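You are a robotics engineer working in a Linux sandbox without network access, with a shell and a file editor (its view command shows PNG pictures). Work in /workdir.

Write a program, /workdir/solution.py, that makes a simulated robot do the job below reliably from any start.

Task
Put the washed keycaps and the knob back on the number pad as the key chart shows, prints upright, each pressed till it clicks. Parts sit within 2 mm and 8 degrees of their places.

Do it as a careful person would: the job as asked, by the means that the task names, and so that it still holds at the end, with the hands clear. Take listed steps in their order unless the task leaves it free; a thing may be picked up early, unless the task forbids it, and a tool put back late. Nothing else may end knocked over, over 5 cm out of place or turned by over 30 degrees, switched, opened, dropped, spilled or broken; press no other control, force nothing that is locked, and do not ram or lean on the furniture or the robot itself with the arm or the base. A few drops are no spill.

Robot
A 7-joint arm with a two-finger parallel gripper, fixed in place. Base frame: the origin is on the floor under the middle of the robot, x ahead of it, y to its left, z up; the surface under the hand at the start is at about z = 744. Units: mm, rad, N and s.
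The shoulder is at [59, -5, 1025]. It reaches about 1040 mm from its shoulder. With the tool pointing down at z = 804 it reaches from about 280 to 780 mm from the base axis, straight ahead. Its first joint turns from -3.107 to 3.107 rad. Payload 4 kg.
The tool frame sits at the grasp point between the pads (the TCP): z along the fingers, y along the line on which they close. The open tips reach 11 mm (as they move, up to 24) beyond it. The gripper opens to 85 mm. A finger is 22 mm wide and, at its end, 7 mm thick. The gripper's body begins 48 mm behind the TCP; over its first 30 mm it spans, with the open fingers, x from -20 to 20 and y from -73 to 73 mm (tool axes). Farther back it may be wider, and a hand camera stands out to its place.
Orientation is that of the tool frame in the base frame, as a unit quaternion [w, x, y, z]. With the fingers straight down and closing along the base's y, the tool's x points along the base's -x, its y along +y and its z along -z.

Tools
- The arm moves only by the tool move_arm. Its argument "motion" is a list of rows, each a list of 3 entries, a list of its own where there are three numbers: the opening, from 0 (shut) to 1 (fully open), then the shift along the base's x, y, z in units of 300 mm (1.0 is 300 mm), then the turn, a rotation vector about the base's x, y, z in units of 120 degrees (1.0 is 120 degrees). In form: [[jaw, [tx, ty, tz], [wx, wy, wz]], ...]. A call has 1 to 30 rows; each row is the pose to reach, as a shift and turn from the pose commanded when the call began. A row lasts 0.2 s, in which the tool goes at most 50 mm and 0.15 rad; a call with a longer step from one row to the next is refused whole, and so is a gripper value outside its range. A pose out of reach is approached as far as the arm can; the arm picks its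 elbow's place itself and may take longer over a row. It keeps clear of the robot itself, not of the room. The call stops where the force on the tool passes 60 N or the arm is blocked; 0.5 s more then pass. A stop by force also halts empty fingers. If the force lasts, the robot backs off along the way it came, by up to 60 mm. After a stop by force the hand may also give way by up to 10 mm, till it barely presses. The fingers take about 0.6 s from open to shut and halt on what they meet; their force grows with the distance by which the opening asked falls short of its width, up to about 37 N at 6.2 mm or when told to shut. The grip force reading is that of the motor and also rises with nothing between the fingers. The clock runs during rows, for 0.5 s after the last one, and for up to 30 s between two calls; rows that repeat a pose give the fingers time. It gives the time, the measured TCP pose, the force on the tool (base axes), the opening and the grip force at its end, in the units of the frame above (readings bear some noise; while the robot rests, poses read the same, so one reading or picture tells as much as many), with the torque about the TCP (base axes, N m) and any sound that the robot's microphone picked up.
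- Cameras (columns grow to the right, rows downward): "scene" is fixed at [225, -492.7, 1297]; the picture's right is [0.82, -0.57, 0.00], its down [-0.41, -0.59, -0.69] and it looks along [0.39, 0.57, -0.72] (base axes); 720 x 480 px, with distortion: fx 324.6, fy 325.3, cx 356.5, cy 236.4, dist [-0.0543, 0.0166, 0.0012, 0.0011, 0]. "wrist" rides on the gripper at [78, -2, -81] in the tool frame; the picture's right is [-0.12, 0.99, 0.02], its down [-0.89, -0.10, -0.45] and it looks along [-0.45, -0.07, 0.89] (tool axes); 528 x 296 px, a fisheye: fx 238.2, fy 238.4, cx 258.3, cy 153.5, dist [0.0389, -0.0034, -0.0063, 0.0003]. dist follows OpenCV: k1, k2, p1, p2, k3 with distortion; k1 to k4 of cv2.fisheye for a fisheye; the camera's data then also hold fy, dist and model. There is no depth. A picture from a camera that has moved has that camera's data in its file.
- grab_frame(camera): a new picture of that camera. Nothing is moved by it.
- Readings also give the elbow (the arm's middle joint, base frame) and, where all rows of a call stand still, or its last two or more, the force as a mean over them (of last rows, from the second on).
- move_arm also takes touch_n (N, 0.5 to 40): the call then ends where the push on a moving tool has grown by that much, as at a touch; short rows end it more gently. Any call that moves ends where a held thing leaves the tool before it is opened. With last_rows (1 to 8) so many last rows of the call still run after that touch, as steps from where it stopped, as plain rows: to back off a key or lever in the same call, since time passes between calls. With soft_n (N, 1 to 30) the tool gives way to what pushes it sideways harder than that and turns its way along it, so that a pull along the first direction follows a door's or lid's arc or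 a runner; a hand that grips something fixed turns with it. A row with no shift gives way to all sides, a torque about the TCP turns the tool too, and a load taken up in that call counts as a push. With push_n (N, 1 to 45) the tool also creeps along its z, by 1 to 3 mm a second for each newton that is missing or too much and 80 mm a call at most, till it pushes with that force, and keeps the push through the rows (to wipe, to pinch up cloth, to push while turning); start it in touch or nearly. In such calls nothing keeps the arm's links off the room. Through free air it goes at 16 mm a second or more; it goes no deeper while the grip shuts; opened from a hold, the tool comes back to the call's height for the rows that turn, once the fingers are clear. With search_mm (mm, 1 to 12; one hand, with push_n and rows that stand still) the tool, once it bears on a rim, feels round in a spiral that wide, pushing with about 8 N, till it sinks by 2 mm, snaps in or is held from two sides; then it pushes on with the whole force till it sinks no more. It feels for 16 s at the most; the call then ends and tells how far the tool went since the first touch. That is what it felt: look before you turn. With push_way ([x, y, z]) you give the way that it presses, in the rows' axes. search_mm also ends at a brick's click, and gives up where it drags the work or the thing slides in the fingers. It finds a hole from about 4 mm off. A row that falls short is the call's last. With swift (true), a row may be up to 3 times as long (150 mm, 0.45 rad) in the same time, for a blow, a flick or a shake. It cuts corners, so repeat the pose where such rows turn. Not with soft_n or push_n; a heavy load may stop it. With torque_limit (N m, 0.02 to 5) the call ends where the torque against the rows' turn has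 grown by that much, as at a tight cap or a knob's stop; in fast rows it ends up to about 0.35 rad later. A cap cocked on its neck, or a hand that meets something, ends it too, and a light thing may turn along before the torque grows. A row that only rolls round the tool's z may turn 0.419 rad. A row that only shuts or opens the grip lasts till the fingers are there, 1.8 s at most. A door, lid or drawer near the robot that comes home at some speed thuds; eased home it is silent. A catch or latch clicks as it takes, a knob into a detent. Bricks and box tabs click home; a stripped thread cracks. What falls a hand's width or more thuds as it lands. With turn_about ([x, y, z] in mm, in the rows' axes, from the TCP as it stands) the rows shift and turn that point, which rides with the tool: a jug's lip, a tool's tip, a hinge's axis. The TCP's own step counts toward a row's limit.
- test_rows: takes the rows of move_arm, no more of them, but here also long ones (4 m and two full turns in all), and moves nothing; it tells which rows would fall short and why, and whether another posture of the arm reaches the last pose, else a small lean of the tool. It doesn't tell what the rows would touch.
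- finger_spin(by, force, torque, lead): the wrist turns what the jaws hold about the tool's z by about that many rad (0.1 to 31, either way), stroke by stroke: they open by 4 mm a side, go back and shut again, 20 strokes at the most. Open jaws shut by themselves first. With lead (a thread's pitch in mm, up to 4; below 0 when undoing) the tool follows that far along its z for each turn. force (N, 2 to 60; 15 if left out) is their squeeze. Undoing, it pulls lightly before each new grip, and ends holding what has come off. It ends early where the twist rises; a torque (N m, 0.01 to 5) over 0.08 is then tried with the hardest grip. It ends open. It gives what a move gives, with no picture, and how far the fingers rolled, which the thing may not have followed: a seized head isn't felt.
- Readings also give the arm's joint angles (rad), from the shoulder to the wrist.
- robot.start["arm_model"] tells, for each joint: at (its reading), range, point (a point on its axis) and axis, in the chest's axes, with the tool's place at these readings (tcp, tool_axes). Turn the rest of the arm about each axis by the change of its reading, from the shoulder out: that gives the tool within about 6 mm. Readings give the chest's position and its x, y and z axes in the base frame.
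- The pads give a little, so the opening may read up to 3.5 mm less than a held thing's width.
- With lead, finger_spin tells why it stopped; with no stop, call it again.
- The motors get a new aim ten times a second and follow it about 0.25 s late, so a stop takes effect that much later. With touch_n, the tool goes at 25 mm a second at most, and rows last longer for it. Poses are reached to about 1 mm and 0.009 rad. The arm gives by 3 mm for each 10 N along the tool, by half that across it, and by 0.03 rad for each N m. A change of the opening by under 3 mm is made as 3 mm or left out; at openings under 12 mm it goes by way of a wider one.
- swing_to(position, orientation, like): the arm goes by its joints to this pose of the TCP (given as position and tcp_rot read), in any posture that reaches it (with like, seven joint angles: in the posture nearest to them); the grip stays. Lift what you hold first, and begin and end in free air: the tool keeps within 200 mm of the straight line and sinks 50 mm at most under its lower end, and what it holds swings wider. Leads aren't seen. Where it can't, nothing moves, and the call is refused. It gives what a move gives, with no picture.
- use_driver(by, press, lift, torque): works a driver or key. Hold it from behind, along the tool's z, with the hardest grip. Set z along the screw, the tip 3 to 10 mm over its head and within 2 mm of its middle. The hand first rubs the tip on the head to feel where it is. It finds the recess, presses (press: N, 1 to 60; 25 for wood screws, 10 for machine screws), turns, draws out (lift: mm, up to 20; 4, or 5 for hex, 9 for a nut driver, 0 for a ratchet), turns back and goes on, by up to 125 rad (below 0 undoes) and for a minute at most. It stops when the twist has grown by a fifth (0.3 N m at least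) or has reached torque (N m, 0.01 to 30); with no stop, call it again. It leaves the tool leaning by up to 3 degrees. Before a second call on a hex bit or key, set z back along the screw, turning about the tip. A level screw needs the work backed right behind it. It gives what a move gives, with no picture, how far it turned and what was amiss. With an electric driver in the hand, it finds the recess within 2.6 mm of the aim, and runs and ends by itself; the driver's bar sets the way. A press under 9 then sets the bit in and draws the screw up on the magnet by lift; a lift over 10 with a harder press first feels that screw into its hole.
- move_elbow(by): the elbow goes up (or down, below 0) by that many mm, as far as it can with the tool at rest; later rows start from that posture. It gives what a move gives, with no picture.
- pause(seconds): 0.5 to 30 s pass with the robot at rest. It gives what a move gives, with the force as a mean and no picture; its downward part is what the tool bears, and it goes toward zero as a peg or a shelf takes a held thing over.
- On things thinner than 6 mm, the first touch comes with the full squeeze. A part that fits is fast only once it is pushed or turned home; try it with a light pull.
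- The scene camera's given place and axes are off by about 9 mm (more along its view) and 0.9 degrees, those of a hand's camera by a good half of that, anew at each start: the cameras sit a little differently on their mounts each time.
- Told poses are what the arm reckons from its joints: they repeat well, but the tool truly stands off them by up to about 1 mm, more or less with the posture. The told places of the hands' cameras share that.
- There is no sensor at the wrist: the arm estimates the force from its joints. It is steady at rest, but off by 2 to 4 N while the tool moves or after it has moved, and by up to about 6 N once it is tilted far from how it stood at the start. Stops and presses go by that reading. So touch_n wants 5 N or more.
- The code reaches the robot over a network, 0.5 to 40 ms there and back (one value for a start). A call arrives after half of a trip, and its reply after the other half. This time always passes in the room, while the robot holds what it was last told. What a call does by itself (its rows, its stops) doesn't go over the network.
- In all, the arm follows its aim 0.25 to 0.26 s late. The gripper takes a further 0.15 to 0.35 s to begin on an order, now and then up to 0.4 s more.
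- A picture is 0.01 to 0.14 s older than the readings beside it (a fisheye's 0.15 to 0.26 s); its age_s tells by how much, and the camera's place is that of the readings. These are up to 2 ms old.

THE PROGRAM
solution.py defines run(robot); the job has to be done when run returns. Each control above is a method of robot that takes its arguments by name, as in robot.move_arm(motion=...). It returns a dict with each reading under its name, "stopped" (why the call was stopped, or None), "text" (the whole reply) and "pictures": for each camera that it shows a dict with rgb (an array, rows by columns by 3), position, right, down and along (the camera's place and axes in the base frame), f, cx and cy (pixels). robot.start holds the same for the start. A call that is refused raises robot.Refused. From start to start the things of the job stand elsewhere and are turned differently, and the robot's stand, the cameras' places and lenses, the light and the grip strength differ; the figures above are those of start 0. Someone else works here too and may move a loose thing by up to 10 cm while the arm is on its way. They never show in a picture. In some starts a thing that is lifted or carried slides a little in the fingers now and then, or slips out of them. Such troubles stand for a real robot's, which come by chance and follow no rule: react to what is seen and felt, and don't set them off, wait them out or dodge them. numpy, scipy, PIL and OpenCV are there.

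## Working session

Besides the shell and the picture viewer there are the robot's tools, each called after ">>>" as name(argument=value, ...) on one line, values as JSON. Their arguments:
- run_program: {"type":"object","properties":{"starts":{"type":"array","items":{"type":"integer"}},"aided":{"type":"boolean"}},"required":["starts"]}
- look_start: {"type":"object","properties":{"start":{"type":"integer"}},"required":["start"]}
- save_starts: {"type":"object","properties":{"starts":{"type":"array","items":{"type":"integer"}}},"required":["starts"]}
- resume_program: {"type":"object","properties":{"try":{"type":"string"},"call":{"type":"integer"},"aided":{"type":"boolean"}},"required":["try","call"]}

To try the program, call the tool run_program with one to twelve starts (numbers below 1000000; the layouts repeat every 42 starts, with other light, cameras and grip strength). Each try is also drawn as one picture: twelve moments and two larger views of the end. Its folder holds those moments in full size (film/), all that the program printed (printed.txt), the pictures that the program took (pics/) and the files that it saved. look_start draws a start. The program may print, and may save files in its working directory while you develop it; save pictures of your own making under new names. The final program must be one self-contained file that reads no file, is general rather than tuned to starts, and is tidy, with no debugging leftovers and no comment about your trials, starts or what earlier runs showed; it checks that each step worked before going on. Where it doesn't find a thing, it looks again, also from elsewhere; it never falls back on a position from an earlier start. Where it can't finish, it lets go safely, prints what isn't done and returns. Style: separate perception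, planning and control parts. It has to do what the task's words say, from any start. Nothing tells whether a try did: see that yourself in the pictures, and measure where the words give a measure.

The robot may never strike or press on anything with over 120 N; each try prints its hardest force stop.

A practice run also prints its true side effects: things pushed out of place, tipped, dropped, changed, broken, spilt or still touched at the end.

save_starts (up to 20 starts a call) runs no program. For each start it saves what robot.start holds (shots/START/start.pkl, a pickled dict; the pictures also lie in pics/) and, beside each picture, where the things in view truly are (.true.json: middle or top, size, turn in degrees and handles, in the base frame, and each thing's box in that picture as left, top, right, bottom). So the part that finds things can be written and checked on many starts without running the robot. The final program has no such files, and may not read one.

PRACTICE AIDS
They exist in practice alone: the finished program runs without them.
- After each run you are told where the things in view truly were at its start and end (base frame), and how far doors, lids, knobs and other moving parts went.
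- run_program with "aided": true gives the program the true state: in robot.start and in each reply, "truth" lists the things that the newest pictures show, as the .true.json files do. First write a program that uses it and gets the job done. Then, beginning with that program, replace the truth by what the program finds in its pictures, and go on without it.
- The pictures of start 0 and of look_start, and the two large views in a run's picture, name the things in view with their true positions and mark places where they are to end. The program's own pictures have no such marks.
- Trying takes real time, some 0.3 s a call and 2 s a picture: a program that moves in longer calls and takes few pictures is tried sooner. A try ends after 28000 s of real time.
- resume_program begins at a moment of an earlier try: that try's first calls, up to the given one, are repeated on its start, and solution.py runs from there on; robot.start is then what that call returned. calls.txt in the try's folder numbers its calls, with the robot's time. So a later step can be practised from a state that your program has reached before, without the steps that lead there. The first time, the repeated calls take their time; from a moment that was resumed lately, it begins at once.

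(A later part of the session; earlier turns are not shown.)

```bash
cd /workdir; f=$(ls -d runs/* | tail -1)/log.txt; wc -l $f; head -32 $f | cut -c1-190; tail -12 $f | cut -c1-190
```

```text
340 runs/009_start0/log.txt
[3 6s p0] rough Pad(origin=array([703.5, -85.9, 744. ]), yaw=-1.5038388593511265, scale=np.float64(0.9334683195792901)) [-0.15, 0.929, -0.014, 0.902, 0.01, 1.312, 1.597]
[17 24s p7] calib (Pad(origin=array([700. , -86.4, 748.3]), yaw=np.float64(-1.5116037560871327), scale=np.float64(0.9254837614085831)), array([-4.1,  2.8, -2.1,  0. ,  0. ,  0. ]))
[29 41s p13] survey 19 lacks ['knob'] 4:0.03/1.35 0:0.02/1.67 2:0.02/1.82 Num:0.03/0.92 .:0.01/1.63 -:0.02/1.35 8:0.04/1.09 6:0.05/0.90 9:0.04/1.05 +:0.02/1.43 x:0.03/1.15 1:0.02/1.68 3:0.03
[31 47s p13] touch 1.735727978128807 [-2.6  0.3 10.9]
[34 52s p14] inspect Num Num m0.03 i0.84 T[-0.2  2.   0.1] -1 0 moved [-0.1  0.1  0. ] [('Num', 180, 0.42), ('/', 90, 0.61)]
[36 54s p15]   take 0 0 roll -23 Num m0.09 i0.16 T[ 1.4 -0.1  0.1] 0 0 [ 1.6 -2.2  0. ] [-0.274, 1.288, 0.614, 0.525, -0.59, 1.422, -0.239]
[38 57s p16] GONE Num
[40 59s p17] GONE Num
[42 61s p18] inspect Num Num m0.03 i0.87 T[-0.1  1.1  0.1] -1 0 moved [ 0.1 -0.9  0. ] [('Num', 180, 0.41), ('1', -90, 0.66)]
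[44 63s p19]   take 0 0 roll -23 Num m0.07 i0.20 T[ 1.5 -0.1  0.1] -0 0 [ 1.6 -1.2  0. ] [-0.274, 1.283, 0.62, 0.538, -0.6, 1.414, -0.232]
[45 65s p19]   gap 14.8 15.1 19.3
[47 68s p20]   held Num m0.13 i0.15 T[-0.1 -1.7 -0.1] -0 0 [ 0.4 -0.1  0. ] [ 0.  -2.5 -0.5] stems 15 [ 1.1 -0.3] 15.1 roll -82
[48 70s p20]   lower [ 0.1 -0.1  1.2] top over 0.2 [-1.4 -0.5 -0.5] 15.1
[53 74s p21]   set Num m0.05 i0.94 T[-0.   0.  -0.2] -0 0 [0.4 1. ] 0.2
[59 83s p21]   press 0.3 35.0 [ 1.2 -1.2 34.6] [ 0.3 -0.4 -1.3] after -0.8 True
[62 87s p22] inspect / / m0.02 i1.42 T[-1.   0.8  0.1] -0 0 moved [ 1.8 -0.6  0. ] [('/', -180, 0.16), ('7', 0, 0.85)]
[64 89s p23]   take 90 16 roll 12 / m0.07 i0.40 T[1.1 0.6 0.1] -0 0 [ 2.1 -0.1  0. ] [-0.297, 1.304, 0.536, 0.508, -0.628, 1.136, 0.387]
[65 90s p23]   gap 15.3 15.5 16.8
[67 95s p23]   lower [0.3 0.1 1.5] top over 0.5 [-0.9  1.   0.8] 15.5
[71 101s p24] inspect / / m0.03 i1.37 T[-0.4  0.3  0.1] -1 0 moved [-0.9 -0.1  0. ] [('/', -180, 0.1), ('7', 1, 0.86)]
[73 104s p25]   take 180 0 roll 104 / m0.10 i0.38 T[-0.5  2.7  0.1] 0 0 [-0.1  2.3  0. ] [-0.326, 1.103, 0.216, 0.892, -0.208, 1.162, 1.908]
[74 105s p25]   gap 14.8 15.1 17.2
[76 108s p26]   held / m0.16 i0.37 T[-0.4  3.4  0.1] -2 0 [ 0.1 -0.2 -0. ] [ 0.  -0.9  2.1] stems 0 0 15.1 roll 100
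[77 110s p26]   lower [ 0.6 -0.2  3.9] top over 2.9 [-0.6  0.3  3.3] 15.1
[82 114s p27]   set / m0.14 i0.00 T[-1.2  6.5  0.8] 0 40 [-0.8  0. ] 1.0
[86 121s p27] STOPPED stopped in row 4: the arm was blocked; the commanded pose is now the measured one [] [-0.059, 1.121, 0.161, 0.75, -0.143, 1.279, 1.806]
[87 125s p27] STOPPED stopped in row 12: the arm was blocked; the commanded pose is now the measured one [] [-0.066, 1.114, 0.145, 0.766, -0.134, 1.262, 1.805]
[88 126s p27]   press 2.4 47.0 [-0.9  0.8 48.7] [ 0.6 -0.2  2.7] after 2.4 False
[89 126s p27] MISS [ 0.7 -0.3 -2.4] [-1.6  0.2 -1.1] [-0.066, 1.112, 0.143, 0.763, -0.133, 1.267, 1.803]
[91 128s p28] inspect x x m0.02 i1.80 T[-1.   0.9  0.1] -1 0 moved [-1.6 -0.6  0. ] [('x', 90, 1.07), ('x', -89, 1.19)]
[92 131s p28] MISS [ 0.4 -0.2 -1.9] [ 0.3  0.6 -0.5] [0.124, 0.92, 0.276, 1.34, -0.274, 0.913, 1.169]
[93 131s p29]   take 0 0 roll 56 x m0.16 i0.01 T[-2.  -0.2  0.1] 1 0 [-1. -1.  0.] [0.124, 0.92, 0.276, 1.34, -0.274, 0.913, 1.169]
[578 796s p160]   press 2.5 47.0 [ 1.2  0.  45.4] [1.3 0.4 2.8] after 2.6 False
[579 797s p160] MISS [-0.4 -0.4 -1.7] [-0.3  0.  -2.2] [-0.101, 0.963, -0.002, 1.091, 0.003, 1.089, 1.73]
[583 806s p161] MISS [ 0.  -0.2 -1.6] [ 0.2 -0.9 -1.8] [0.443, 1.005, 0.698, 0.99, -0.595, 1.318, -1.368]
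[585 808s p162] MISS [ 0.5 -0.  -1.6] [-0.3  0.9 -1. ] [0.319, 0.995, 0.684, 1.011, -0.583, 1.304, -1.246]
[587 810s p163] MISS [ 0.1 -0.1 -2.1] [-0.3 -0.7 -1. ] [-0.012, 1.065, 0.672, 0.834, -0.59, 1.388, -1.012]
[589 812s p164] MISS [-0.2 -0.1 -1.9] [-0.  -0.  -1.5] [-0.182, 1.143, 0.653, 0.623, -0.59, 1.484, -0.969]
[591 815s p165] MISS [-0.5 -0.6 -1.7] [-0.1  0.1 -1. ] [-0.391, 1.265, 0.569, 0.284, -0.541, 1.637, -0.447]
[592 815s p166] survey 6 lacks ['/', 'x', '-', '4', '5', '6', '0', 'Enter', '7', '1', '2', '3', 'knob'] 8:0.04/1.07 9:0.04/1.10 .:0.15/0.23 Num:0.12/0.07 Num:0.15/0.05 +:0.18/0.04
[593 820s p166] MISS [-0.4  0.2 -1.8] [-1.1  0.1 -1.2] [0.389, 1.161, 0.401, 0.649, -0.394, 1.239, 0.14]
[594 820s p167] GONE +
[595 823s p167] MISS [-0.3 -0.4 -1.5] [-0.3 -0.3 -1. ] [-0.12, 1.011, 0.185, 0.881, -0.168, 1.262, 1.707]
[596 823s p168] cpu 31
```

```bash
cd /workdir && ls -la . src dev runs && wc -l src/*.py && cat src/00_head.py src/10_view.py
```

```text
.:
total 92
drwxr-xr-x  9 agent agent  4096 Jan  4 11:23 .
drwxr-xr-x 22 root  root   4096 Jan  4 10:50 ..
drwxr-xr-x  2 agent agent  4096 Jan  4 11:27 dev
drwxr-xr-x  2 agent agent  4096 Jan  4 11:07 out
drwxr-xr-x  2 agent agent  4096 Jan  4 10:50 pics
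drwxr-xr-x  8 agent agent  4096 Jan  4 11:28 runs
drwxr-xr-x 48 agent agent  4096 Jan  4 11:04 shots
-rw-r--r--  1 agent agent 55987 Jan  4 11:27 solution.py
drwxr-xr-x  2 agent agent  4096 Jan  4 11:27 src
drwxr-xr-x  3 agent agent  4096 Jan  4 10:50 start0

dev:
total 60
drwxr-xr-x 2 agent agent 4096 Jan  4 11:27 .
drwxr-xr-x 9 agent agent 4096 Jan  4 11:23 ..
-rw-r--r-- 1 agent agent 1293 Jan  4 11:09 ba.py
-rw-r--r-- 1 agent agent 2498 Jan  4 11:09 base.py
-rw-r--r-- 1 agent agent  541 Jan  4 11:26 build.py
-rw-r--r-- 1 agent agent  715 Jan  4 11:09 caps1.py
-rw-r--r-- 1 agent agent  710 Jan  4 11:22 knob.py
-rw-r--r-- 1 agent agent 1038 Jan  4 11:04 mont.py
-rw-r--r-- 1 agent agent  418 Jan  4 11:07 sheet.py
-rw-r--r-- 1 agent agent  913 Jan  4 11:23 t0.py
-rw-r--r-- 1 agent agent 2048 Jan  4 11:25 t1.py
-rw-r--r-- 1 agent agent 1498 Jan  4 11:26 t2.py
-rw-r--r-- 1 agent agent 2569 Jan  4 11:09 vis.py
-rw-r--r-- 1 agent agent 1980 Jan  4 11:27 wrap.py
-rw-r--r-- 1 agent agent  240 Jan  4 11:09 z5.npy

runs:
total 32
drwxr-xr-x 8 agent agent 4096 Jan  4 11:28 .
drwxr-xr-x 9 agent agent 4096 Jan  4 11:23 ..
drwxr-xr-x 4 agent agent 4096 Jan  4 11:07 004_start0
drwxr-xr-x 4 agent agent 4096 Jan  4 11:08 005_start0
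drwxr-xr-x 4 agent agent 4096 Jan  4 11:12 006_start0
drwxr-xr-x 4 agent agent 4096 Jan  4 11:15 007_start0
drwxr-xr-x 4 agent agent 4096 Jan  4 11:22 008_start0
drwxr-xr-x 4 agent agent 4096 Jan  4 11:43 009_start0

src:
total 76
drwxr-xr-x 2 agent agent  4096 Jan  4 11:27 .
drwxr-xr-x 9 agent agent  4096 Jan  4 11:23 ..
-rw-r--r-- 1 agent agent  4490 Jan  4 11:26 00_head.py
-rw-r--r-- 1 agent agent  5452 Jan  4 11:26 10_view.py
-rw-r--r-- 1 agent agent  3806 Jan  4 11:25 20_pad.py
-rw-r--r-- 1 agent agent 10649 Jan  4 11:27 30_parts.py
-rw-r--r-- 1 agent agent 10460 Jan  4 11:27 40_plan.py
-rw-r--r-- 1 agent agent 17438 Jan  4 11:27 50_control.py
-rw-r--r-- 1 agent agent  1719 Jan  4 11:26 prints.txt
  129 src/00_head.py
  110 src/10_view.py
   85 src/20_pad.py
  217 src/30_parts.py
  196 src/40_plan.py
  347 src/50_control.py
 1084 total
"""Put the keycaps and the knob back on the number pad.

Perception finds the mat, calibrates the hand camera on the pad's red stems and reads each cap by
fitting a model of its shape and print.  Planning chooses grips that the arm can reach at both ends.
Control takes a part by its top edge, sets it on its stem and presses it until it clicks.
Units are mm, rad and N in the base frame.
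"""
from dataclasses import dataclass, field, replace
from functools import lru_cache

import cv2
import numpy as np
from scipy import ndimage
from scipy.interpolate import CubicSpline
from scipy.optimize import least_squares, linear_sum_assignment
from scipy.spatial.transform import Rotation
from scipy.special import ndtr

DEG = np.pi / 180
UP = np.array([0.0, 0.0, 1.0])
ROUGH_TABLE_Z = 744.0

# The number pad at full size; its true scale is measured.  Pad axes: x to the right, y to the top row.
PITCH = 19.05
KEY_CHART = {  # print: column, row, width and height in key pitches
    "Num": (0, 0, 1, 1), "/": (1, 0, 1, 1), "x": (2, 0, 1, 1), "-": (3, 0, 1, 1),
    "7": (0, 1, 1, 1), "8": (1, 1, 1, 1), "9": (2, 1, 1, 1), "+": (3, 1.5, 1, 2),
    "4": (0, 2, 1, 1), "5": (1, 2, 1, 1), "6": (2, 2, 1, 1),
    "1": (0, 3, 1, 1), "2": (1, 3, 1, 1), "3": (2, 3, 1, 1), "Enter": (3, 3.5, 1, 2),
    "0": (0.5, 4, 2, 1), ".": (2, 4, 1, 1),
}
KNOB = "knob"
SEATS = {name: ((col - 1.5) * PITCH, (2 - row) * PITCH) for name, (col, row, _, _) in KEY_CHART.items()}
SEATS[KNOB] = (26.0, 70.0)
STEM_Z = 22.4  # middle of a red stem, over the mat
CAP_FOOT, CAP_TOP, CAP_HEIGHT = 18.0, 14.6, 11.0
KNOB_WIDTH, KNOB_HEIGHT = 20.0, 14.0
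CAP_HOME_Z, KNOB_HOME_Z = 32.0, 33.0  # the tops of parts that have clicked home
CLICK_TRAVEL = 1.3
CASE = ((-47.0, -56.5, 0.0), (47.0, 86.5, 16.0))
KEY_FIELD = ((-36.0, -45.5, 0.0), (36.0, 45.5, 25.0))
MAT_X, MAT_Y = (-325.0, 325.0), (-120.0, 150.0)

#PRINTS
# Finger axes are the tool's, with the origin between the finger tips.
TIP_REACH = 22.4  # from the TCP to the tips of nearly shut fingers
FULL_GAP = 85.0
FINGERS_DOWN = np.diag([1.0, -1.0, -1.0])


def turn(vector):
    return Rotation.from_rotvec(vector).as_matrix()


def turn_z(angle):
    c, s = np.cos(angle), np.sin(angle)
    return np.array([[c, -s, 0.0], [s, c, 0.0], [0.0, 0.0, 1.0]])


def turn_between(start, end):
    return Rotation.from_matrix(end @ start.T).as_rotvec()


def way(angle):
    return np.array([np.cos(angle), np.sin(angle), 0.0])


def wrap(angle, period=2 * np.pi):
    return (angle + period / 2) % period - period / 2


def at_height(point, z):
    return np.array([point[0], point[1], z])


def level_distance(a, b):
    return float(np.hypot(a[0] - b[0], a[1] - b[1]))


@dataclass
class Pose:
    """Where the finger tips are, and the tool's axes.  The camera stands out along the tool's x."""
    tip: np.ndarray
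    axes: np.ndarray

    @classmethod
    def of(cls, tip, heading, lean=(0, 0, 0)):
        return cls(np.asarray(tip, float), turn(lean) @ turn_z(heading) @ FINGERS_DOWN)

    @property
    def lean(self):
        axis = np.cross(-UP, self.axes[:, 2])
        return axis / (np.linalg.norm(axis) + 1e-12) * np.arccos(np.clip(-self.axes[2, 2], -1, 1))

    @property
    def heading(self):
        camera_side = turn(-self.lean) @ self.axes[:, 0]
        return float(np.arctan2(camera_side[1], camera_side[0]))

    @property
    def tcp(self):
        return self.tip - TIP_REACH * self.axes[:, 2]

    def world(self, points):
        return np.asarray(points, float) @ self.axes.T + self.tip

    def moved(self, shift=(0, 0, 0), twist=(0, 0, 0)):
        return Pose(self.tip + shift, turn(twist) @ self.axes)

    def at_height(self, z):
        return Pose(at_height(self.tip, z), self.axes)


@lru_cache(maxsize=None)
def hand_blocks(gap):
    """Points on the blocks that make up the fingers and the gripper's body, in finger axes."""
    def block(x, y, z):
        ticks = [np.linspace(low, high, 2 + int((high - low) / 6)) for low, high in (x, y, z)]
        return np.stack(np.meshgrid(*ticks), -1).reshape(-1, 3)

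    inner = gap / 2
    drawn_back = 57.5 - np.sqrt(57.5 ** 2 - (inner - 5.5) ** 2)
    finger = [block((-11, 11), (inner, inner + 7.5), (-38, 0)),
              block((-8, 8), (inner + 7, inner + 15), (-38, -16)),
              block((-20, 20), (inner + 1, inner + 34), (-60, -38)),
              block((-20, 20), (0, 73), (-84, -62))]
    return [points * [1, side, 1] - drawn_back * UP for points in finger for side in (1, -1)]


# ======================================================================================================
# Perception
# ======================================================================================================

class View:
    """A picture with its camera.  `mount` corrects the told place and axes (shift and turn in camera axes)."""

    def __init__(self, picture, mount=(0.0,) * 6):
        self.rgb = np.asarray(picture["rgb"], np.float32)
        self.focal = np.array([picture["f"], picture.get("fy", picture["f"])])
        self.middle = np.array([picture["cx"], picture["cy"]])
        self.dist = np.asarray(picture.get("dist", np.zeros(5)), float)
        self.fisheye = picture.get("model") == "fisheye"
        self.told_place = np.asarray(picture["position"], float)
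        axes = np.array([picture["right"], picture["down"], picture["along"]], float).T
        self.told_axes = Rotation.from_matrix(axes).as_matrix()
        self.clear = np.ones(self.rgb.shape[:2], bool)
        self.correct(mount)

    def correct(self, mount):
        self.place = self.told_place + self.told_axes @ np.asarray(mount[:3])
        self.axes = self.told_axes @ turn(mount[3:])
        return self

    def _stretch(self, square):
        k = self.dist
        if self.fisheye:
            return 1 + square * (k[0] + square * (k[1] + square * (k[2] + square * k[3])))
        square = np.minimum(square, 3.0)
        return 1 + square * (k[0] + square * (k[1] + square * k[4]))

    def project(self, points):
        local = (np.asarray(points, float) - self.place) @ self.axes
        off_axis = np.hypot(local[..., 0], local[..., 1]) + 1e-9
        if self.fisheye:
            radius = np.minimum(np.arctan2(off_axis, local[..., 2]), 1.45)
        else:
            radius = off_axis / np.maximum(local[..., 2], 1.0)
        radius = radius * self._stretch(radius ** 2)
        return local[..., :2] * (radius / off_axis)[..., None] * self.focal + self.middle

    def rays(self, pixels):
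        flat = (np.asarray(pixels, float) - self.middle) / self.focal
        seen = np.linalg.norm(flat, axis=-1) + 1e-9
        radius = seen
        for _ in range(8):
            radius = seen / self._stretch(np.minimum(radius ** 2, 2.1))
        angle = radius if self.fisheye else np.arctan(radius)
        return np.concatenate([flat * (np.sin(angle) / seen)[..., None], np.cos(angle)[..., None]], -1) @ self.axes.T

    def on_level(self, pixels, z):
        rays = self.rays(pixels)
        return self.place + rays * ((z - self.place[2]) / np.minimum(rays[..., 2], -1e-3))[..., None]

    def sample(self, image, points):
        """The values of an image of this view at a grid of points; 0 outside the picture."""
        pixels = np.clip(self.project(points), -99, 9999).astype(np.float32)
        return cv2.remap(image.astype(np.float32), pixels[..., 0], pixels[..., 1], cv2.INTER_LINEAR)

    def outline(self, points):
        """The mask of the pixels that a convex body covers."""
        corners = cv2.convexHull(np.int32(np.round(self.project(points) * 16)))
        return cv2.fillConvexPoly(np.zeros(self.clear.shape, np.uint8), corners, 1, shift=4) > 0

    def hide_hand(self, pose, gap):
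        """Leave out the pixels that show the hand or lie outside the lens's circle."""
        rows, columns = np.indices(self.clear.shape)
        self.clear = np.hypot(columns - self.middle[0], rows - self.middle[1]) < 0.47 * self.clear.shape[1]
        for points in hand_blocks(round(gap, 1)):
            self.clear &= ~ndimage.binary_dilation(self.outline(pose.world(points)), iterations=2)
        return self

    def blueness(self, blur=1.0):
        smooth = cv2.GaussianBlur(self.rgb, (0, 0), blur)
        return np.log((smooth[..., 2] + 4) / (smooth[..., 0] + 4))


def level_grid(middle, half, step):
    ticks = np.arange(-half, half + step / 2, step)
    x, y = np.meshgrid(ticks, ticks)
    return np.stack([x, y, np.zeros_like(x)], -1) + middle


def guess_pad_places(view, step=5.0):
    """Where the pad may be, the likeliest first: the widest gap in each large blue patch at table height."""
    grid = level_grid((ROUGH_TABLE_Z + 10) * UP, 1150, step)
    blueness = view.sample(view.blueness() + 9, grid) - 9
    guesses = []
    for level in np.arange(-0.2, 0.8, 0.1):
        blue = ndimage.binary_opening(blueness > level, iterations=2)
        labels, count = ndimage.label(blue)
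        for label in range(1, count + 1):
            patch = labels == label
            if not 30000 < patch.sum() * step ** 2 < 260000:
                continue
            outline = cv2.convexHull(np.argwhere(patch)[:, ::-1].astype(np.int32))
            hull = cv2.fillConvexPoly(np.zeros(blue.shape, np.uint8), outline, 1) > 0
            depth = ndimage.gaussian_filter(ndimage.distance_transform_edt(hull & ~blue) * step, 3)
            has_gap = 20 < depth.max() < 60
            place = grid[np.unravel_index(depth.argmax(), depth.shape)] if has_gap else grid[hull].mean(0)
            if 300 < np.hypot(*place[:2]) < 900:
                merit = np.median(blueness[patch]) + 2 * patch.sum() / hull.sum() + has_gap * depth.max() / 30
                guesses.append((merit, at_height(place, ROUGH_TABLE_Z)))
    places = []
    for _, place in sorted(guesses, key=lambda guess: -guess[0]):
        if all(level_distance(place, other) > 80 for other in places):
            places.append(place)
    return places
```

```bash
cd /workdir && cat src/20_pad.py src/30_parts.py
```

```text
@dataclass
class Pad:
    """The number pad: the point on the mat under the middle of its keys, its turn and its scale."""
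    origin: np.ndarray
    yaw: float
    scale: float

    @property
    def axes(self):
        return turn_z(self.yaw)

    def world(self, points):
        return np.asarray(points, float) * self.scale @ self.axes.T + self.origin

    def local(self, points):
        return (np.asarray(points, float) - self.origin) @ self.axes / self.scale

    def stems(self, names=KEY_CHART):
        return self.world(np.reshape([(*SEATS[name], STEM_Z) for name in names], (-1, 3)))


def red_spots(view):
    """The middles of the small red spots in a view, in pixels."""
    smooth = cv2.GaussianBlur(view.rgb, (0, 0), 0.7)
    red = (smooth[..., 0] - smooth[..., 1:].max(-1)) / (smooth[..., 0] + 10)
    cast = cv2.medianBlur(np.uint8(np.clip(red * 200 + 100, 0, 255)), 25) / 200 - 0.5
    red = (red - cast) / (1 - cast) * view.clear
    labels, count = ndimage.label(red > 0.3)
    sizes = np.bincount(labels.ravel(), minlength=count + 1)
    cut = set(labels[~ndimage.binary_erosion(view.clear, iterations=2)])
    chosen = [label for label in range(1, count + 1) if 4 <= sizes[label] <= 250 and label not in cut]
    weight = np.clip((red - 0.15) / 0.3, 0, 1)
    middles = ndimage.center_of_mass(weight, ndimage.grey_dilation(labels, 3), chosen)
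    return np.reshape(middles, (-1, 2))[:, ::-1]


def find_pad(view, mat_z):
    """Match the pattern of the bare stems to the red spots of one view; None if it isn't there."""
    spots = view.on_level(red_spots(view), mat_z + STEM_Z) @ [1, 1j, 0]
    model = np.array([complex(*SEATS[name]) for name in KEY_CHART])
    best, best_merit = None, 11.0
    for a, b in np.argwhere(np.triu(abs(abs(spots[:, None] - spots) / PITCH - 1) < 0.25)):
        for i, j in np.argwhere(abs(abs(model[:, None] - model) - PITCH) < 0.1):
            factor = (spots[b] - spots[a]) / (model[j] - model[i])
            misses = abs((model - model[i])[:, None] * factor + spots[a] - spots)
            merit = np.clip(1 - (misses.min(1) / 6) ** 2, 0, 1).sum()
            if merit > best_merit:
                found = misses.min(1) < 6
                best, best_merit = np.polyfit(model[found], spots[misses.argmin(1)[found]], 1), merit
    if best is None:
        return None
    return Pad(np.array([best[1].real, best[1].imag, mat_z]), float(np.angle(best[0])), abs(best[0]))


def match_stems(view, stems, within):
    """Which of these stems the view shows within some mm of where they are expected, and at which pixels."""
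    pixels = red_spots(view)
    if not len(pixels) or not len(stems):
        return np.zeros(0, int), np.zeros((0, 2))
    misses = np.linalg.norm(stems[:, None] - view.on_level(pixels, stems[0, 2]), axis=-1)
    found = np.flatnonzero(misses.min(1) < within)
    return found, pixels[misses.argmin(1)[found]]


def calibrate(views, pad):
    """Solve for the pad and the hand camera's mount together.  Returns them, or None if the views disagree."""
    sightings = []
    for view in views:
        rough = find_pad(view, pad.origin[2])
        if rough is not None:
            sightings.append((view, *match_stems(view, rough.stems(), 3.0)))
    if len(sightings) < len(views) - 1:
        return None

    def misses(x):
        stems = Pad(x[:3], x[3], x[4]).stems()
        seen = [(view.correct(x[5:]).project(stems[found]) - pixels).ravel() for view, found, pixels in sightings]
        return np.concatenate(seen + [x[5:8] / 8, x[8:] / (0.8 * DEG)])

    result = least_squares(misses, np.r_[pad.origin, pad.yaw, pad.scale, np.zeros(6)], loss="soft_l1", x_scale="jac")
    if np.percentile(abs(result.fun), 90) > 1.5:
        return None
    return Pad(result.x[:3], result.x[3], result.x[4]), result.x[5:]


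@dataclass
class Part:
    """A cap or the knob: the middle of its top and its axes (x to the print's right, y to its top, z out)."""
    name: str
    top: np.ndarray
    axes: np.ndarray
    scale: float
    misfit: float = 0.0  # the share of its pixels' variance that the model leaves unexplained
    ink: float = 0.0  # log of the factor by which the print lowers that share
    evidence: list = field(default_factory=list)

    @property
    def yaw(self):
        return float(np.arctan2(self.axes[1, 0] - self.axes[0, 1], self.axes[0, 0] + self.axes[1, 1]))

    @property
    def tilt(self):
        return float(np.arccos(np.clip(self.axes[2, 2], -1, 1)))

    @property
    def height(self):
        return (KNOB_HEIGHT if self.name == KNOB else CAP_HEIGHT) * self.scale

    @property
    def middle(self):
        return self.top - self.axes[:, 2] * self.height / 2

    def size(self, depth):
        """Its widths along its x and y at some depth under its top."""
        if self.name == KNOB:
            return np.full(2, KNOB_WIDTH * self.scale)
        side = CAP_TOP + (CAP_FOOT - CAP_TOP) * depth / self.height
        return (side + (np.array(KEY_CHART[self.name][2:]) - 1) * PITCH) * self.scale

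    def ring(self, depth):
        """The corners of its outline at some depth under its top, counterclockwise."""
        if self.name == KNOB:
            corners = np.array([way(angle)[:2] for angle in np.arange(16) * np.pi / 8])
        else:
            corners = np.array([[1, -1], [1, 1], [-1, 1], [-1, -1]])
        return self.top + corners * self.size(depth) / 2 @ self.axes[:, :2].T - depth * self.axes[:, 2]

    def corners(self):
        return np.vstack([self.ring(0), self.ring(self.height)])

    def moved(self, shift=(0, 0, 0), twist=(0, 0, 0)):
        return replace(self, top=self.top + shift, axes=turn(twist) @ self.axes)


def home_pose(pad, name, proud=0.0):
    """A part as it sits when it has clicked home, or that many mm over it."""
    top = pad.world([*SEATS[name], KNOB_HOME_Z if name == KNOB else CAP_HOME_Z])
    return Part(name, top + proud * UP, pad.axes, pad.scale)


@lru_cache(maxsize=None)
def print_image(name, blur_tenths):
    """A cap's print at ten pixels a mm, with the middle of the top at (100, 100) and its y along the rows."""
    image = np.zeros((804, 804), np.uint8)
    width, strokes = PRINTS[name]
    for stroke in strokes.split("|"):
        points = np.array([point.split(",") for point in stroke.split()], float)
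        curve = CubicSpline(np.linspace(0, 1, len(points)), points)(np.linspace(0, 1, 60))
        cv2.polylines(image, [np.int32(np.round(curve * 40 + 401.5))], False, 255, round(width * 40))
    image = cv2.resize(image.astype(np.float32) / 255, (201, 201), interpolation=cv2.INTER_AREA)
    return cv2.GaussianBlur(image, (0, 0), blur_tenths)


class Patch:
    """The pixels around a part.  A pose is judged by how well flat faces, ink and a smooth ground explain them."""
    BLUR = 0.8

    def __init__(self, view, points, margin):
        self.view = view
        inside = view.outline(points)
        self.pixel_mm = np.linalg.norm(points.mean(0) - view.place) / view.focal[0]
        near = cv2.distanceTransform(np.uint8(~inside), cv2.DIST_L2, 3) <= margin / self.pixel_mm
        whole = cv2.contourArea(cv2.convexHull(np.float32(view.project(points))))
        self.shown = (inside & view.clear).sum() / max(whole, inside.sum(), 1)
        pixels = np.argwhere(near & view.clear)[:, ::-1]
        self.colours = view.rgb[pixels[:, 1], pixels[:, 0]].astype(float)
        self.rays = view.rays(pixels)
        x, y = ((pixels - view.project(points.mean(0))) * self.pixel_mm / 10).T
        self.ramps = np.stack([np.ones_like(x), x, y, x * x, x * y, y * y], 1)

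    def _within(self, starts, ends):
        """How many pixels each ray passes inside of each edge."""
        normals = np.cross(ends - self.view.place, starts - self.view.place)
        return self.rays @ (normals / np.linalg.norm(normals, axis=1)[:, None]).T * self.view.focal[0]

    def _ink(self, part):
        rays, eye = self.rays @ part.axes, (self.view.place - part.top) @ part.axes
        spots = (eye[:2] - rays[:, :2] * (eye[2] / np.minimum(rays[:, 2:], -0.05))) / part.scale * 10 + 100
        image = print_image(part.name, round(self.BLUR * self.pixel_mm * 10))
        return ndimage.map_coordinates(image, spots.T[::-1], order=1)

    def layers(self, part, inked):
        top, foot = part.ring(0), part.ring(part.height)
        over_top = ndtr(self._within(top, np.roll(top, -1, 0)) / self.BLUR)
        in_foot = self._within(foot, np.roll(foot, -1, 0))
        past_edge = ndtr(self._within(top, foot) / self.BLUR)
        sides = np.maximum(ndtr(in_foot / self.BLUR) - over_top, 0) * np.maximum(past_edge - np.roll(past_edge, -1, 1), 0)
        face = (over_top.min(1) if part.name == KNOB else over_top.prod(1))[:, None]
        body = np.minimum(face + sides.sum(1, keepdims=True), 1)
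        shadow = np.exp(np.minimum(in_foot.min(1, keepdims=True), 0) * self.pixel_mm / 2.5)
        ink = self._ink(part)[:, None] if inked and part.name != KNOB else 0 * face
        ground = (1 - body) * self.ramps
        return np.hstack([ink, body * self.ramps[:, :3], face * self.ramps, sides, ground, shadow * ground[:, :3]])

    def explain(self, part, inked=True):
        """The layers' best colours and what they leave unexplained."""
        layers = self.layers(part, inked)
        paints = np.linalg.solve(layers.T @ layers + 0.3 * np.eye(layers.shape[1]), layers.T @ self.colours)
        return paints, (self.colours - layers @ paints).ravel()

    def error(self, part, inked=True):
        return float(np.mean(self.explain(part, inked)[1] ** 2))


def fit_part(patches, part, freedoms, inked=True, rounds=8):
    """Move a part along its freedoms (rows of shift and twist, each about 1 mm) till it best explains the patches."""
    def misses(pose):
        return np.concatenate([patch.explain(pose, inked)[1] for patch in patches])

    def stepped(amounts):
        motion = amounts @ freedoms
        return part.moved(motion[:3], motion[3:])

    now = misses(part)
    for _ in range(rounds):
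        slopes = np.stack([(misses(stepped(nudge)) - now) / 0.03 for nudge in 0.03 * np.eye(len(freedoms))], 1)
        step = -np.linalg.solve(slopes.T @ slopes + np.eye(len(freedoms)), slopes.T @ now)
        step /= max(1.0, abs(step).max())
        tried = [(pose, misses(pose)) for pose in (stepped(step), stepped(2.5 * step))]
        pose, then = min(tried, key=lambda option: option[1] @ option[1])
        if then @ then >= now @ now:
            break
        part, now = pose, then
        if abs(step).max() < 0.01:
            break
    contrast = np.mean([patch.colours.var(0).mean() for patch in patches])
    blank = np.concatenate([patch.explain(part, inked=False)[1] for patch in patches])
    return replace(part, misfit=float(np.mean(now ** 2) / contrast), ink=float(np.log(blank @ blank / (now @ now))))


def freedoms(shifts, twists=()):
    return np.array([np.r_[axis, 0, 0, 0] for axis in shifts] + [np.r_[0, 0, 0, axis] / 10 for axis in twists])


ON_LEVEL = freedoms(np.eye(3)[:2], [UP])


def box_corners(box):
    return np.stack(np.meshgrid(*np.transpose(box)), -1).reshape(-1, 3)


def find_blobs(view, pad, middle, half):
    """Part-sized patches whose colour stands out from the mat or table around them, as points at half a cap's height."""
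    grid = level_grid(at_height(middle, pad.origin[2] + CAP_HEIGHT / 2), half, 1.0)
    usable = view.clear & ~view.outline(pad.world(box_corners(CASE)))
    usable &= ~view.outline(pad.world(box_corners(KEY_FIELD) * [1.03, 1.03, 1.3]))
    steep = np.linalg.norm((grid - view.place)[..., :2], axis=-1) < 1.3 * (view.place[2] - pad.origin[2])
    seen = (view.sample(usable, grid) > 0.99) & steep
    if seen.sum() < 400:
        return []
    blueness = view.sample(view.blueness(), grid)
    blueness[~seen] = (np.indices(seen.shape).sum(0) % 2 * 18 - 9)[~seen]  # extremes that cancel in a median
    ground = cv2.medianBlur(np.uint8(np.clip(blueness * 80 + 128, 0, 255)), 61) / 80 - 1.6
    disc = cv2.getStructuringElement(cv2.MORPH_ELLIPSE, (7, 7))
    labels, count = ndimage.label(ndimage.binary_opening(ndimage.binary_fill_holes(abs(blueness - ground) > 0.17) & seen, disc))
    blobs = [grid[labels == label] for label in range(1, count + 1)]
    return [blob for blob in blobs if 130 < len(blob) < 1500]


def read_print(patch, shapes):
    """Try each print each way round on the fitted shapes.  The evidence holds the log error of every reading."""
    readings = []
    for shape in shapes:
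        for name in [KNOB] if shape.name == KNOB else KEY_CHART:
            for quarter in range(1 if name == KNOB else 4):
                part = replace(shape, name=name, axes=shape.axes @ turn_z(quarter * np.pi / 2))
                if np.allclose(np.roll(part.size(0), quarter), shape.size(0)):
                    readings.append((patch.error(part), part))
    readings.sort(key=lambda reading: reading[0])
    fits = sorted((fit_part([patch], part, ON_LEVEL, rounds=4) for _, part in readings[:6]), key=lambda fit: fit.misfit)
    return replace(fits[0], evidence=[(fit.name, fit.yaw, np.log(fit.misfit / fits[0].misfit)) for fit in fits])


def identify(view, blob, pad):
    """The part that best explains a blob; None if the view cuts it off."""
    patch = Patch(view, blob, 3.0)
    spread, directions = np.linalg.eigh(np.cov(blob[:, :2].T))
    golden = np.median(view.sample(view.blueness(), blob[None])) < -0.7
    starts = [] if spread[1] > 75 else [(KNOB, 0)] if golden else [("5", yaw * DEG) for yaw in (0, 30, 60)]
    if spread[1] > (75 if golden else 50):
        starts.append(("0", np.arctan2(directions[1, 1], directions[0, 1])))
    shapes = {}
    for name, yaw in starts:
        part = Part(name, blob.mean(0), turn_z(yaw), pad.scale)
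        part.top[2] = pad.origin[2] + part.height
        part = fit_part([patch], part, ON_LEVEL, inked=False)
        if name not in shapes or part.misfit < shapes[name].misfit:
            shapes[name] = part
    part = read_print(patch, shapes.values())
    return part if Patch(view, part.corners(), 0).shown > 0.93 else None


def track_part(views, part, moves, margin):
    """Fit a part whose pose is roughly known; None if the views hardly show it."""
    for _ in range(2):
        patches = [Patch(view, part.corners(), margin) for view in views]
        if min(patch.shown for patch in patches) < 0.4:
            return None
        part = fit_part(patches, part, moves)
    return part
```

```bash
cd /workdir && cat src/40_plan.py
```

```text
# ======================================================================================================
# Planning
# ======================================================================================================

ORDER = ["Num", "/", "x", "-", "4", "5", "6", "0", ".", "+", "Enter", "7", "8", "9", "1", "2", "3", KNOB]
TRAVEL_HEIGHT = 50.0  # of the finger tips over the mat
ROLL_LIMIT = 160 * DEG
SPARE_GAP = 10.0
CAMERA_BOX = ((55.0, -28.0, -140.0), (112.0, 28.0, -85.0))
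WRIST_BOX = ((-65.0, -50.0, -330.0), (90.0, 50.0, -130.0))


@dataclass
class Grip:
    """A hold on a part: where the camera stands about the part's z, the lean about the closing line, the depth."""
    side: float
    pitch: float
    depth: float

    def pose(self, part):
        axes = part.axes @ turn_z(self.side) @ turn([0, -self.pitch, 0]) @ FINGERS_DOWN
        return Pose(part.top - self.depth * part.axes[:, 2], axes)

    def width(self, part):
        return part.size(self.depth + 6 * abs(np.tan(self.pitch)))[1 - round(self.side / (np.pi / 2)) % 2]


class ArmModel:
    """What the arm reaches, and how it gives under a load."""
    JOINT_STIFFNESS = 9e5  # N mm per rad
    TOOL_GIVE = 0.3  # mm per N

    def __init__(self, start):
        model, chest, chest_axes = start["arm_model"], np.array(start["chest position"]), np.array(start["chest axes"])
        self.angles = np.array(model["at"])
        self.points = np.array(model["point"]) @ chest_axes + chest
        self.axes = np.array(model["axis"]) @ chest_axes
        self.shoulder = at_height(self.points[0], self.points[1, 2])
        self.span = np.linalg.norm(np.diff(self.points[1::2], axis=0), axis=1).sum()
        self.hand = np.linalg.norm(np.array(model["tcp"]) @ chest_axes + chest - self.points[5]) + TIP_REACH

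    def wrist(self, pose):
        return pose.tip - self.hand * pose.axes[:, 2]

    def bearing(self, point):
        return float(np.arctan2(point[1] - self.shoulder[1], point[0] - self.shoulder[0]))

    def roll(self, pose):
        """About the last joint's angle with the elbow up: 0 with the camera on the far side."""
        return wrap(pose.heading - self.bearing(self.wrist(pose)))

    def reaches(self, pose):
        return np.linalg.norm(self.wrist(pose) - self.shoulder) < self.span - 6 and abs(self.roll(pose)) < ROLL_LIMIT

    def give(self, angles, tip, force):
        """The shift and twist by which the aim has to lead the finger tips for them to push with this force."""
        rotation, offset = np.eye(3), np.zeros(3)
        shift, twist = self.TOOL_GIVE * force * [0.5, 0.5, 1], np.zeros(3)
        for point, axis, change in zip(self.points, self.axes, np.array(angles) - self.angles):
            point, axis = rotation @ point + offset, rotation @ axis
            lever = np.cross(axis, tip - point)
            bend = lever @ force / self.JOINT_STIFFNESS
            shift, twist = shift + bend * lever, twist + bend * axis
            rotation, offset = turn(axis * change) @ rotation, turn(axis * change) @ (offset - point) + point
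        return shift, twist


def box_distance(points, box):
    beyond = np.maximum(np.array(box[0]) - points, points - np.array(box[1]))
    return float((np.linalg.norm(np.maximum(beyond, 0), axis=-1) + np.minimum(beyond.max(-1), 0)).min())


def part_distance(points, part):
    half = part.size(part.height / 2) / 2
    return box_distance((points - part.top) @ part.axes, ((*-half, -part.height), (*half, 0)))


class Planner:
    """Chooses viewpoints, grips and ways.  `pad` is None until it has been found."""

    def __init__(self, model):
        self.model = model
        self.pad = None

    @property
    def travel_z(self):
        return self.pad.origin[2] + TRAVEL_HEIGHT

    def raised(self, pose):
        return pose.at_height(max(self.travel_z, pose.tip[2]))

    def chart_clearance(self, pose):
        """How far the hand stays in front of the key chart, which leans back from behind the mat."""
        corners = pose.world(np.vstack([box_corners(CAMERA_BOX), box_corners(WRIST_BOX), [[0, 73, -60], [0, -73, -60]]]))
        local = (corners - self.pad.origin) @ self.pad.axes
        return float((MAT_Y[1] + 0.5 * local[:, 2] - local[:, 1]).min())

    def clearance(self, pose, gap, parts):
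        """The least distance from the hand to the pad and to these parts."""
        points = pose.world(np.vstack(hand_blocks(round(gap)) + [box_corners(CAMERA_BOX)]))
        points = points[points[:, 2] < max(self.travel_z, pose.tip[2] + 5)]
        near = [part for part in parts if level_distance(part.top, pose.tip) < 150]
        return min([box_distance(self.pad.local(points), box) for box in (CASE, KEY_FIELD)]
                   + [part_distance(points, part) for part in near])

    def possible(self, pose):
        return self.model.reaches(pose) and self.model.reaches(self.raised(pose)) and self.chart_clearance(pose) > 0

    def line(self, start, end, step=33.0):
        """Poses from one to another; the wrist turns the way that its range allows and keeps off the chart."""
        model = self.model
        swing = model.roll(end) - model.roll(start) + wrap(model.bearing(model.wrist(end)) - model.bearing(model.wrist(start)))
        angle = abs(swing) + np.linalg.norm(end.lean - start.lean)
        count = int(max(np.linalg.norm(end.tip - start.tip) / step, angle / 0.14)) + 1
        poses = []
        for share in np.arange(1, count) / count:
            pose = Pose.of(start.tip + share * (end.tip - start.tip), start.heading + share * swing,
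                           start.lean + share * (end.lean - start.lean))
            if self.pad is not None and self.chart_clearance(start) > -3:
                pose = pose.moved(min(self.chart_clearance(pose), 0) * self.pad.axes[:, 1])
            poses.append(pose)
        return poses + [end]

    def route(self, start, end):
        """Up to the travel height, across, and down."""
        over_start, over_end = self.raised(start), self.raised(end)
        rise = self.line(start, over_start, 15) if over_start.tip[2] > start.tip[2] + 1 else []
        fall = self.line(over_end, end, 12) if over_end.tip[2] > end.tip[2] else []
        return rise + self.line(over_start, over_end) + fall

    def viewpoint(self, target, heading, height=TRAVEL_HEIGHT, lean=0.0, ahead=45.0):
        """A pose near this heading that shows the target ahead of the fingers; None if there is none."""
        outward = np.cross(way(self.model.bearing(target)), UP)
        options = [(swing, extra) for swing in range(-180, 180, 15) for extra in (0, 8, 16, 24, 32)]
        for swing, extra in sorted(options, key=lambda option: abs(option[0]) + 4 * option[1]):
            pose = Pose.of(target, heading + swing * DEG, (lean + extra * DEG) * outward)
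            pose = pose.moved(-ahead * pose.axes[:, 0])
            pose = pose.moved((self.pad.origin[2] + height - pose.tip[2]) / pose.axes[2, 2] * pose.axes[:, 2])
            if self.possible(pose):
                return pose
        return None

    def fitting_grip(self, part, others, now):
        """The best grip that serves both to take a part and to set it on its seat, with that seat; or None."""
        seat = home_pose(self.pad, part.name, CLICK_TRAVEL)
        round_part = part.name == KNOB
        sides = np.arange(0, 360, 30 if round_part else 90) * DEG
        for pitch in np.array([0, 4, 8, 12]) * DEG:
            options = []
            for side in sides:
                grip = Grip(side, pitch, 7.0 if round_part else 4.2 - 8 * pitch)
                take, width = grip.pose(part), grip.width(part)
                room = self.clearance(take, width + SPARE_GAP, others) if self.possible(take) else -1
                for end in [seat.moved(twist=spin * UP) for spin in sides] if round_part else [seat]:
                    put = grip.pose(end)
                    if self.possible(put):
                        rolls = np.array([self.model.roll(pose) for pose in (now, take, put)])
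                        crowded = self.clearance(put, width + 6, others) < 1
                        cost = (0.2 * abs(np.diff(rolls)).sum() + 2 * np.maximum(abs(rolls[1:]) - 2.3, 0).sum()
                                + (9 if round_part else 1) * crowded + 0.04 * width + max(6 - room, 0))
                        options.append((cost if room > 2 else np.inf, grip, end))
            if options:
                cost, grip, end = min(options, key=lambda option: option[0])
                return (grip, end) if np.isfinite(cost) else None
        return None

    def free_spot(self, near, others):
        """A clear, well reachable place on the mat, close to the given one."""
        x, y = np.meshgrid(np.arange(MAT_X[0] + 50, MAT_X[1] - 50, 6), np.arange(MAT_Y[0] + 35, MAT_Y[1] - 60, 6))
        local = np.stack([x.ravel(), y.ravel(), 0 * x.ravel()], 1)
        spots = self.pad.world(local)
        room = np.array([box_distance(point, CASE) - 15 for point in local])
        for part in others:
            room = np.minimum(room, np.linalg.norm((spots - part.top)[:, :2], axis=1) - part.size(0).max() * 0.7)
        stretch = np.linalg.norm((spots - self.model.shoulder)[:, :2], axis=1) - (self.model.span - 60)
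        cost = np.linalg.norm((spots - near)[:, :2], axis=1) + 20 * np.maximum(35 - room, 0) + 20 * np.maximum(stretch, 0)
        return spots[cost.argmin()]

    def shifting_grip(self, part, others):
        """Any grip that takes an awkwardly lying part, with a handier place on the mat for it; or None."""
        options = []
        for side in np.arange(0, 360, 30 if part.name == KNOB else 90) * DEG:
            for pitch in np.arange(0, 45, 4) * DEG:
                for depth in (4.2, 3.0, 2.0):
                    grip = Grip(side, pitch, min(depth, part.height - 1.8 - 11 * np.sin(pitch)))
                    if self.possible(grip.pose(part)):
                        room = self.clearance(grip.pose(part), grip.width(part) + SPARE_GAP, others)
                        options.append((4 * pitch + max(4 - room, 0) - 0.6 * depth + 0.02 * grip.width(part), grip))
        if not options:
            return None
        grip = min(options, key=lambda option: option[0])[1]
        spot = self.free_spot(part.top, others)
        yaw = self.model.bearing(spot) + np.clip(self.model.roll(grip.pose(part)), -1.2, 1.2) - grip.side
        return grip, replace(part, top=spot + part.height * UP, axes=turn_z(yaw))
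```

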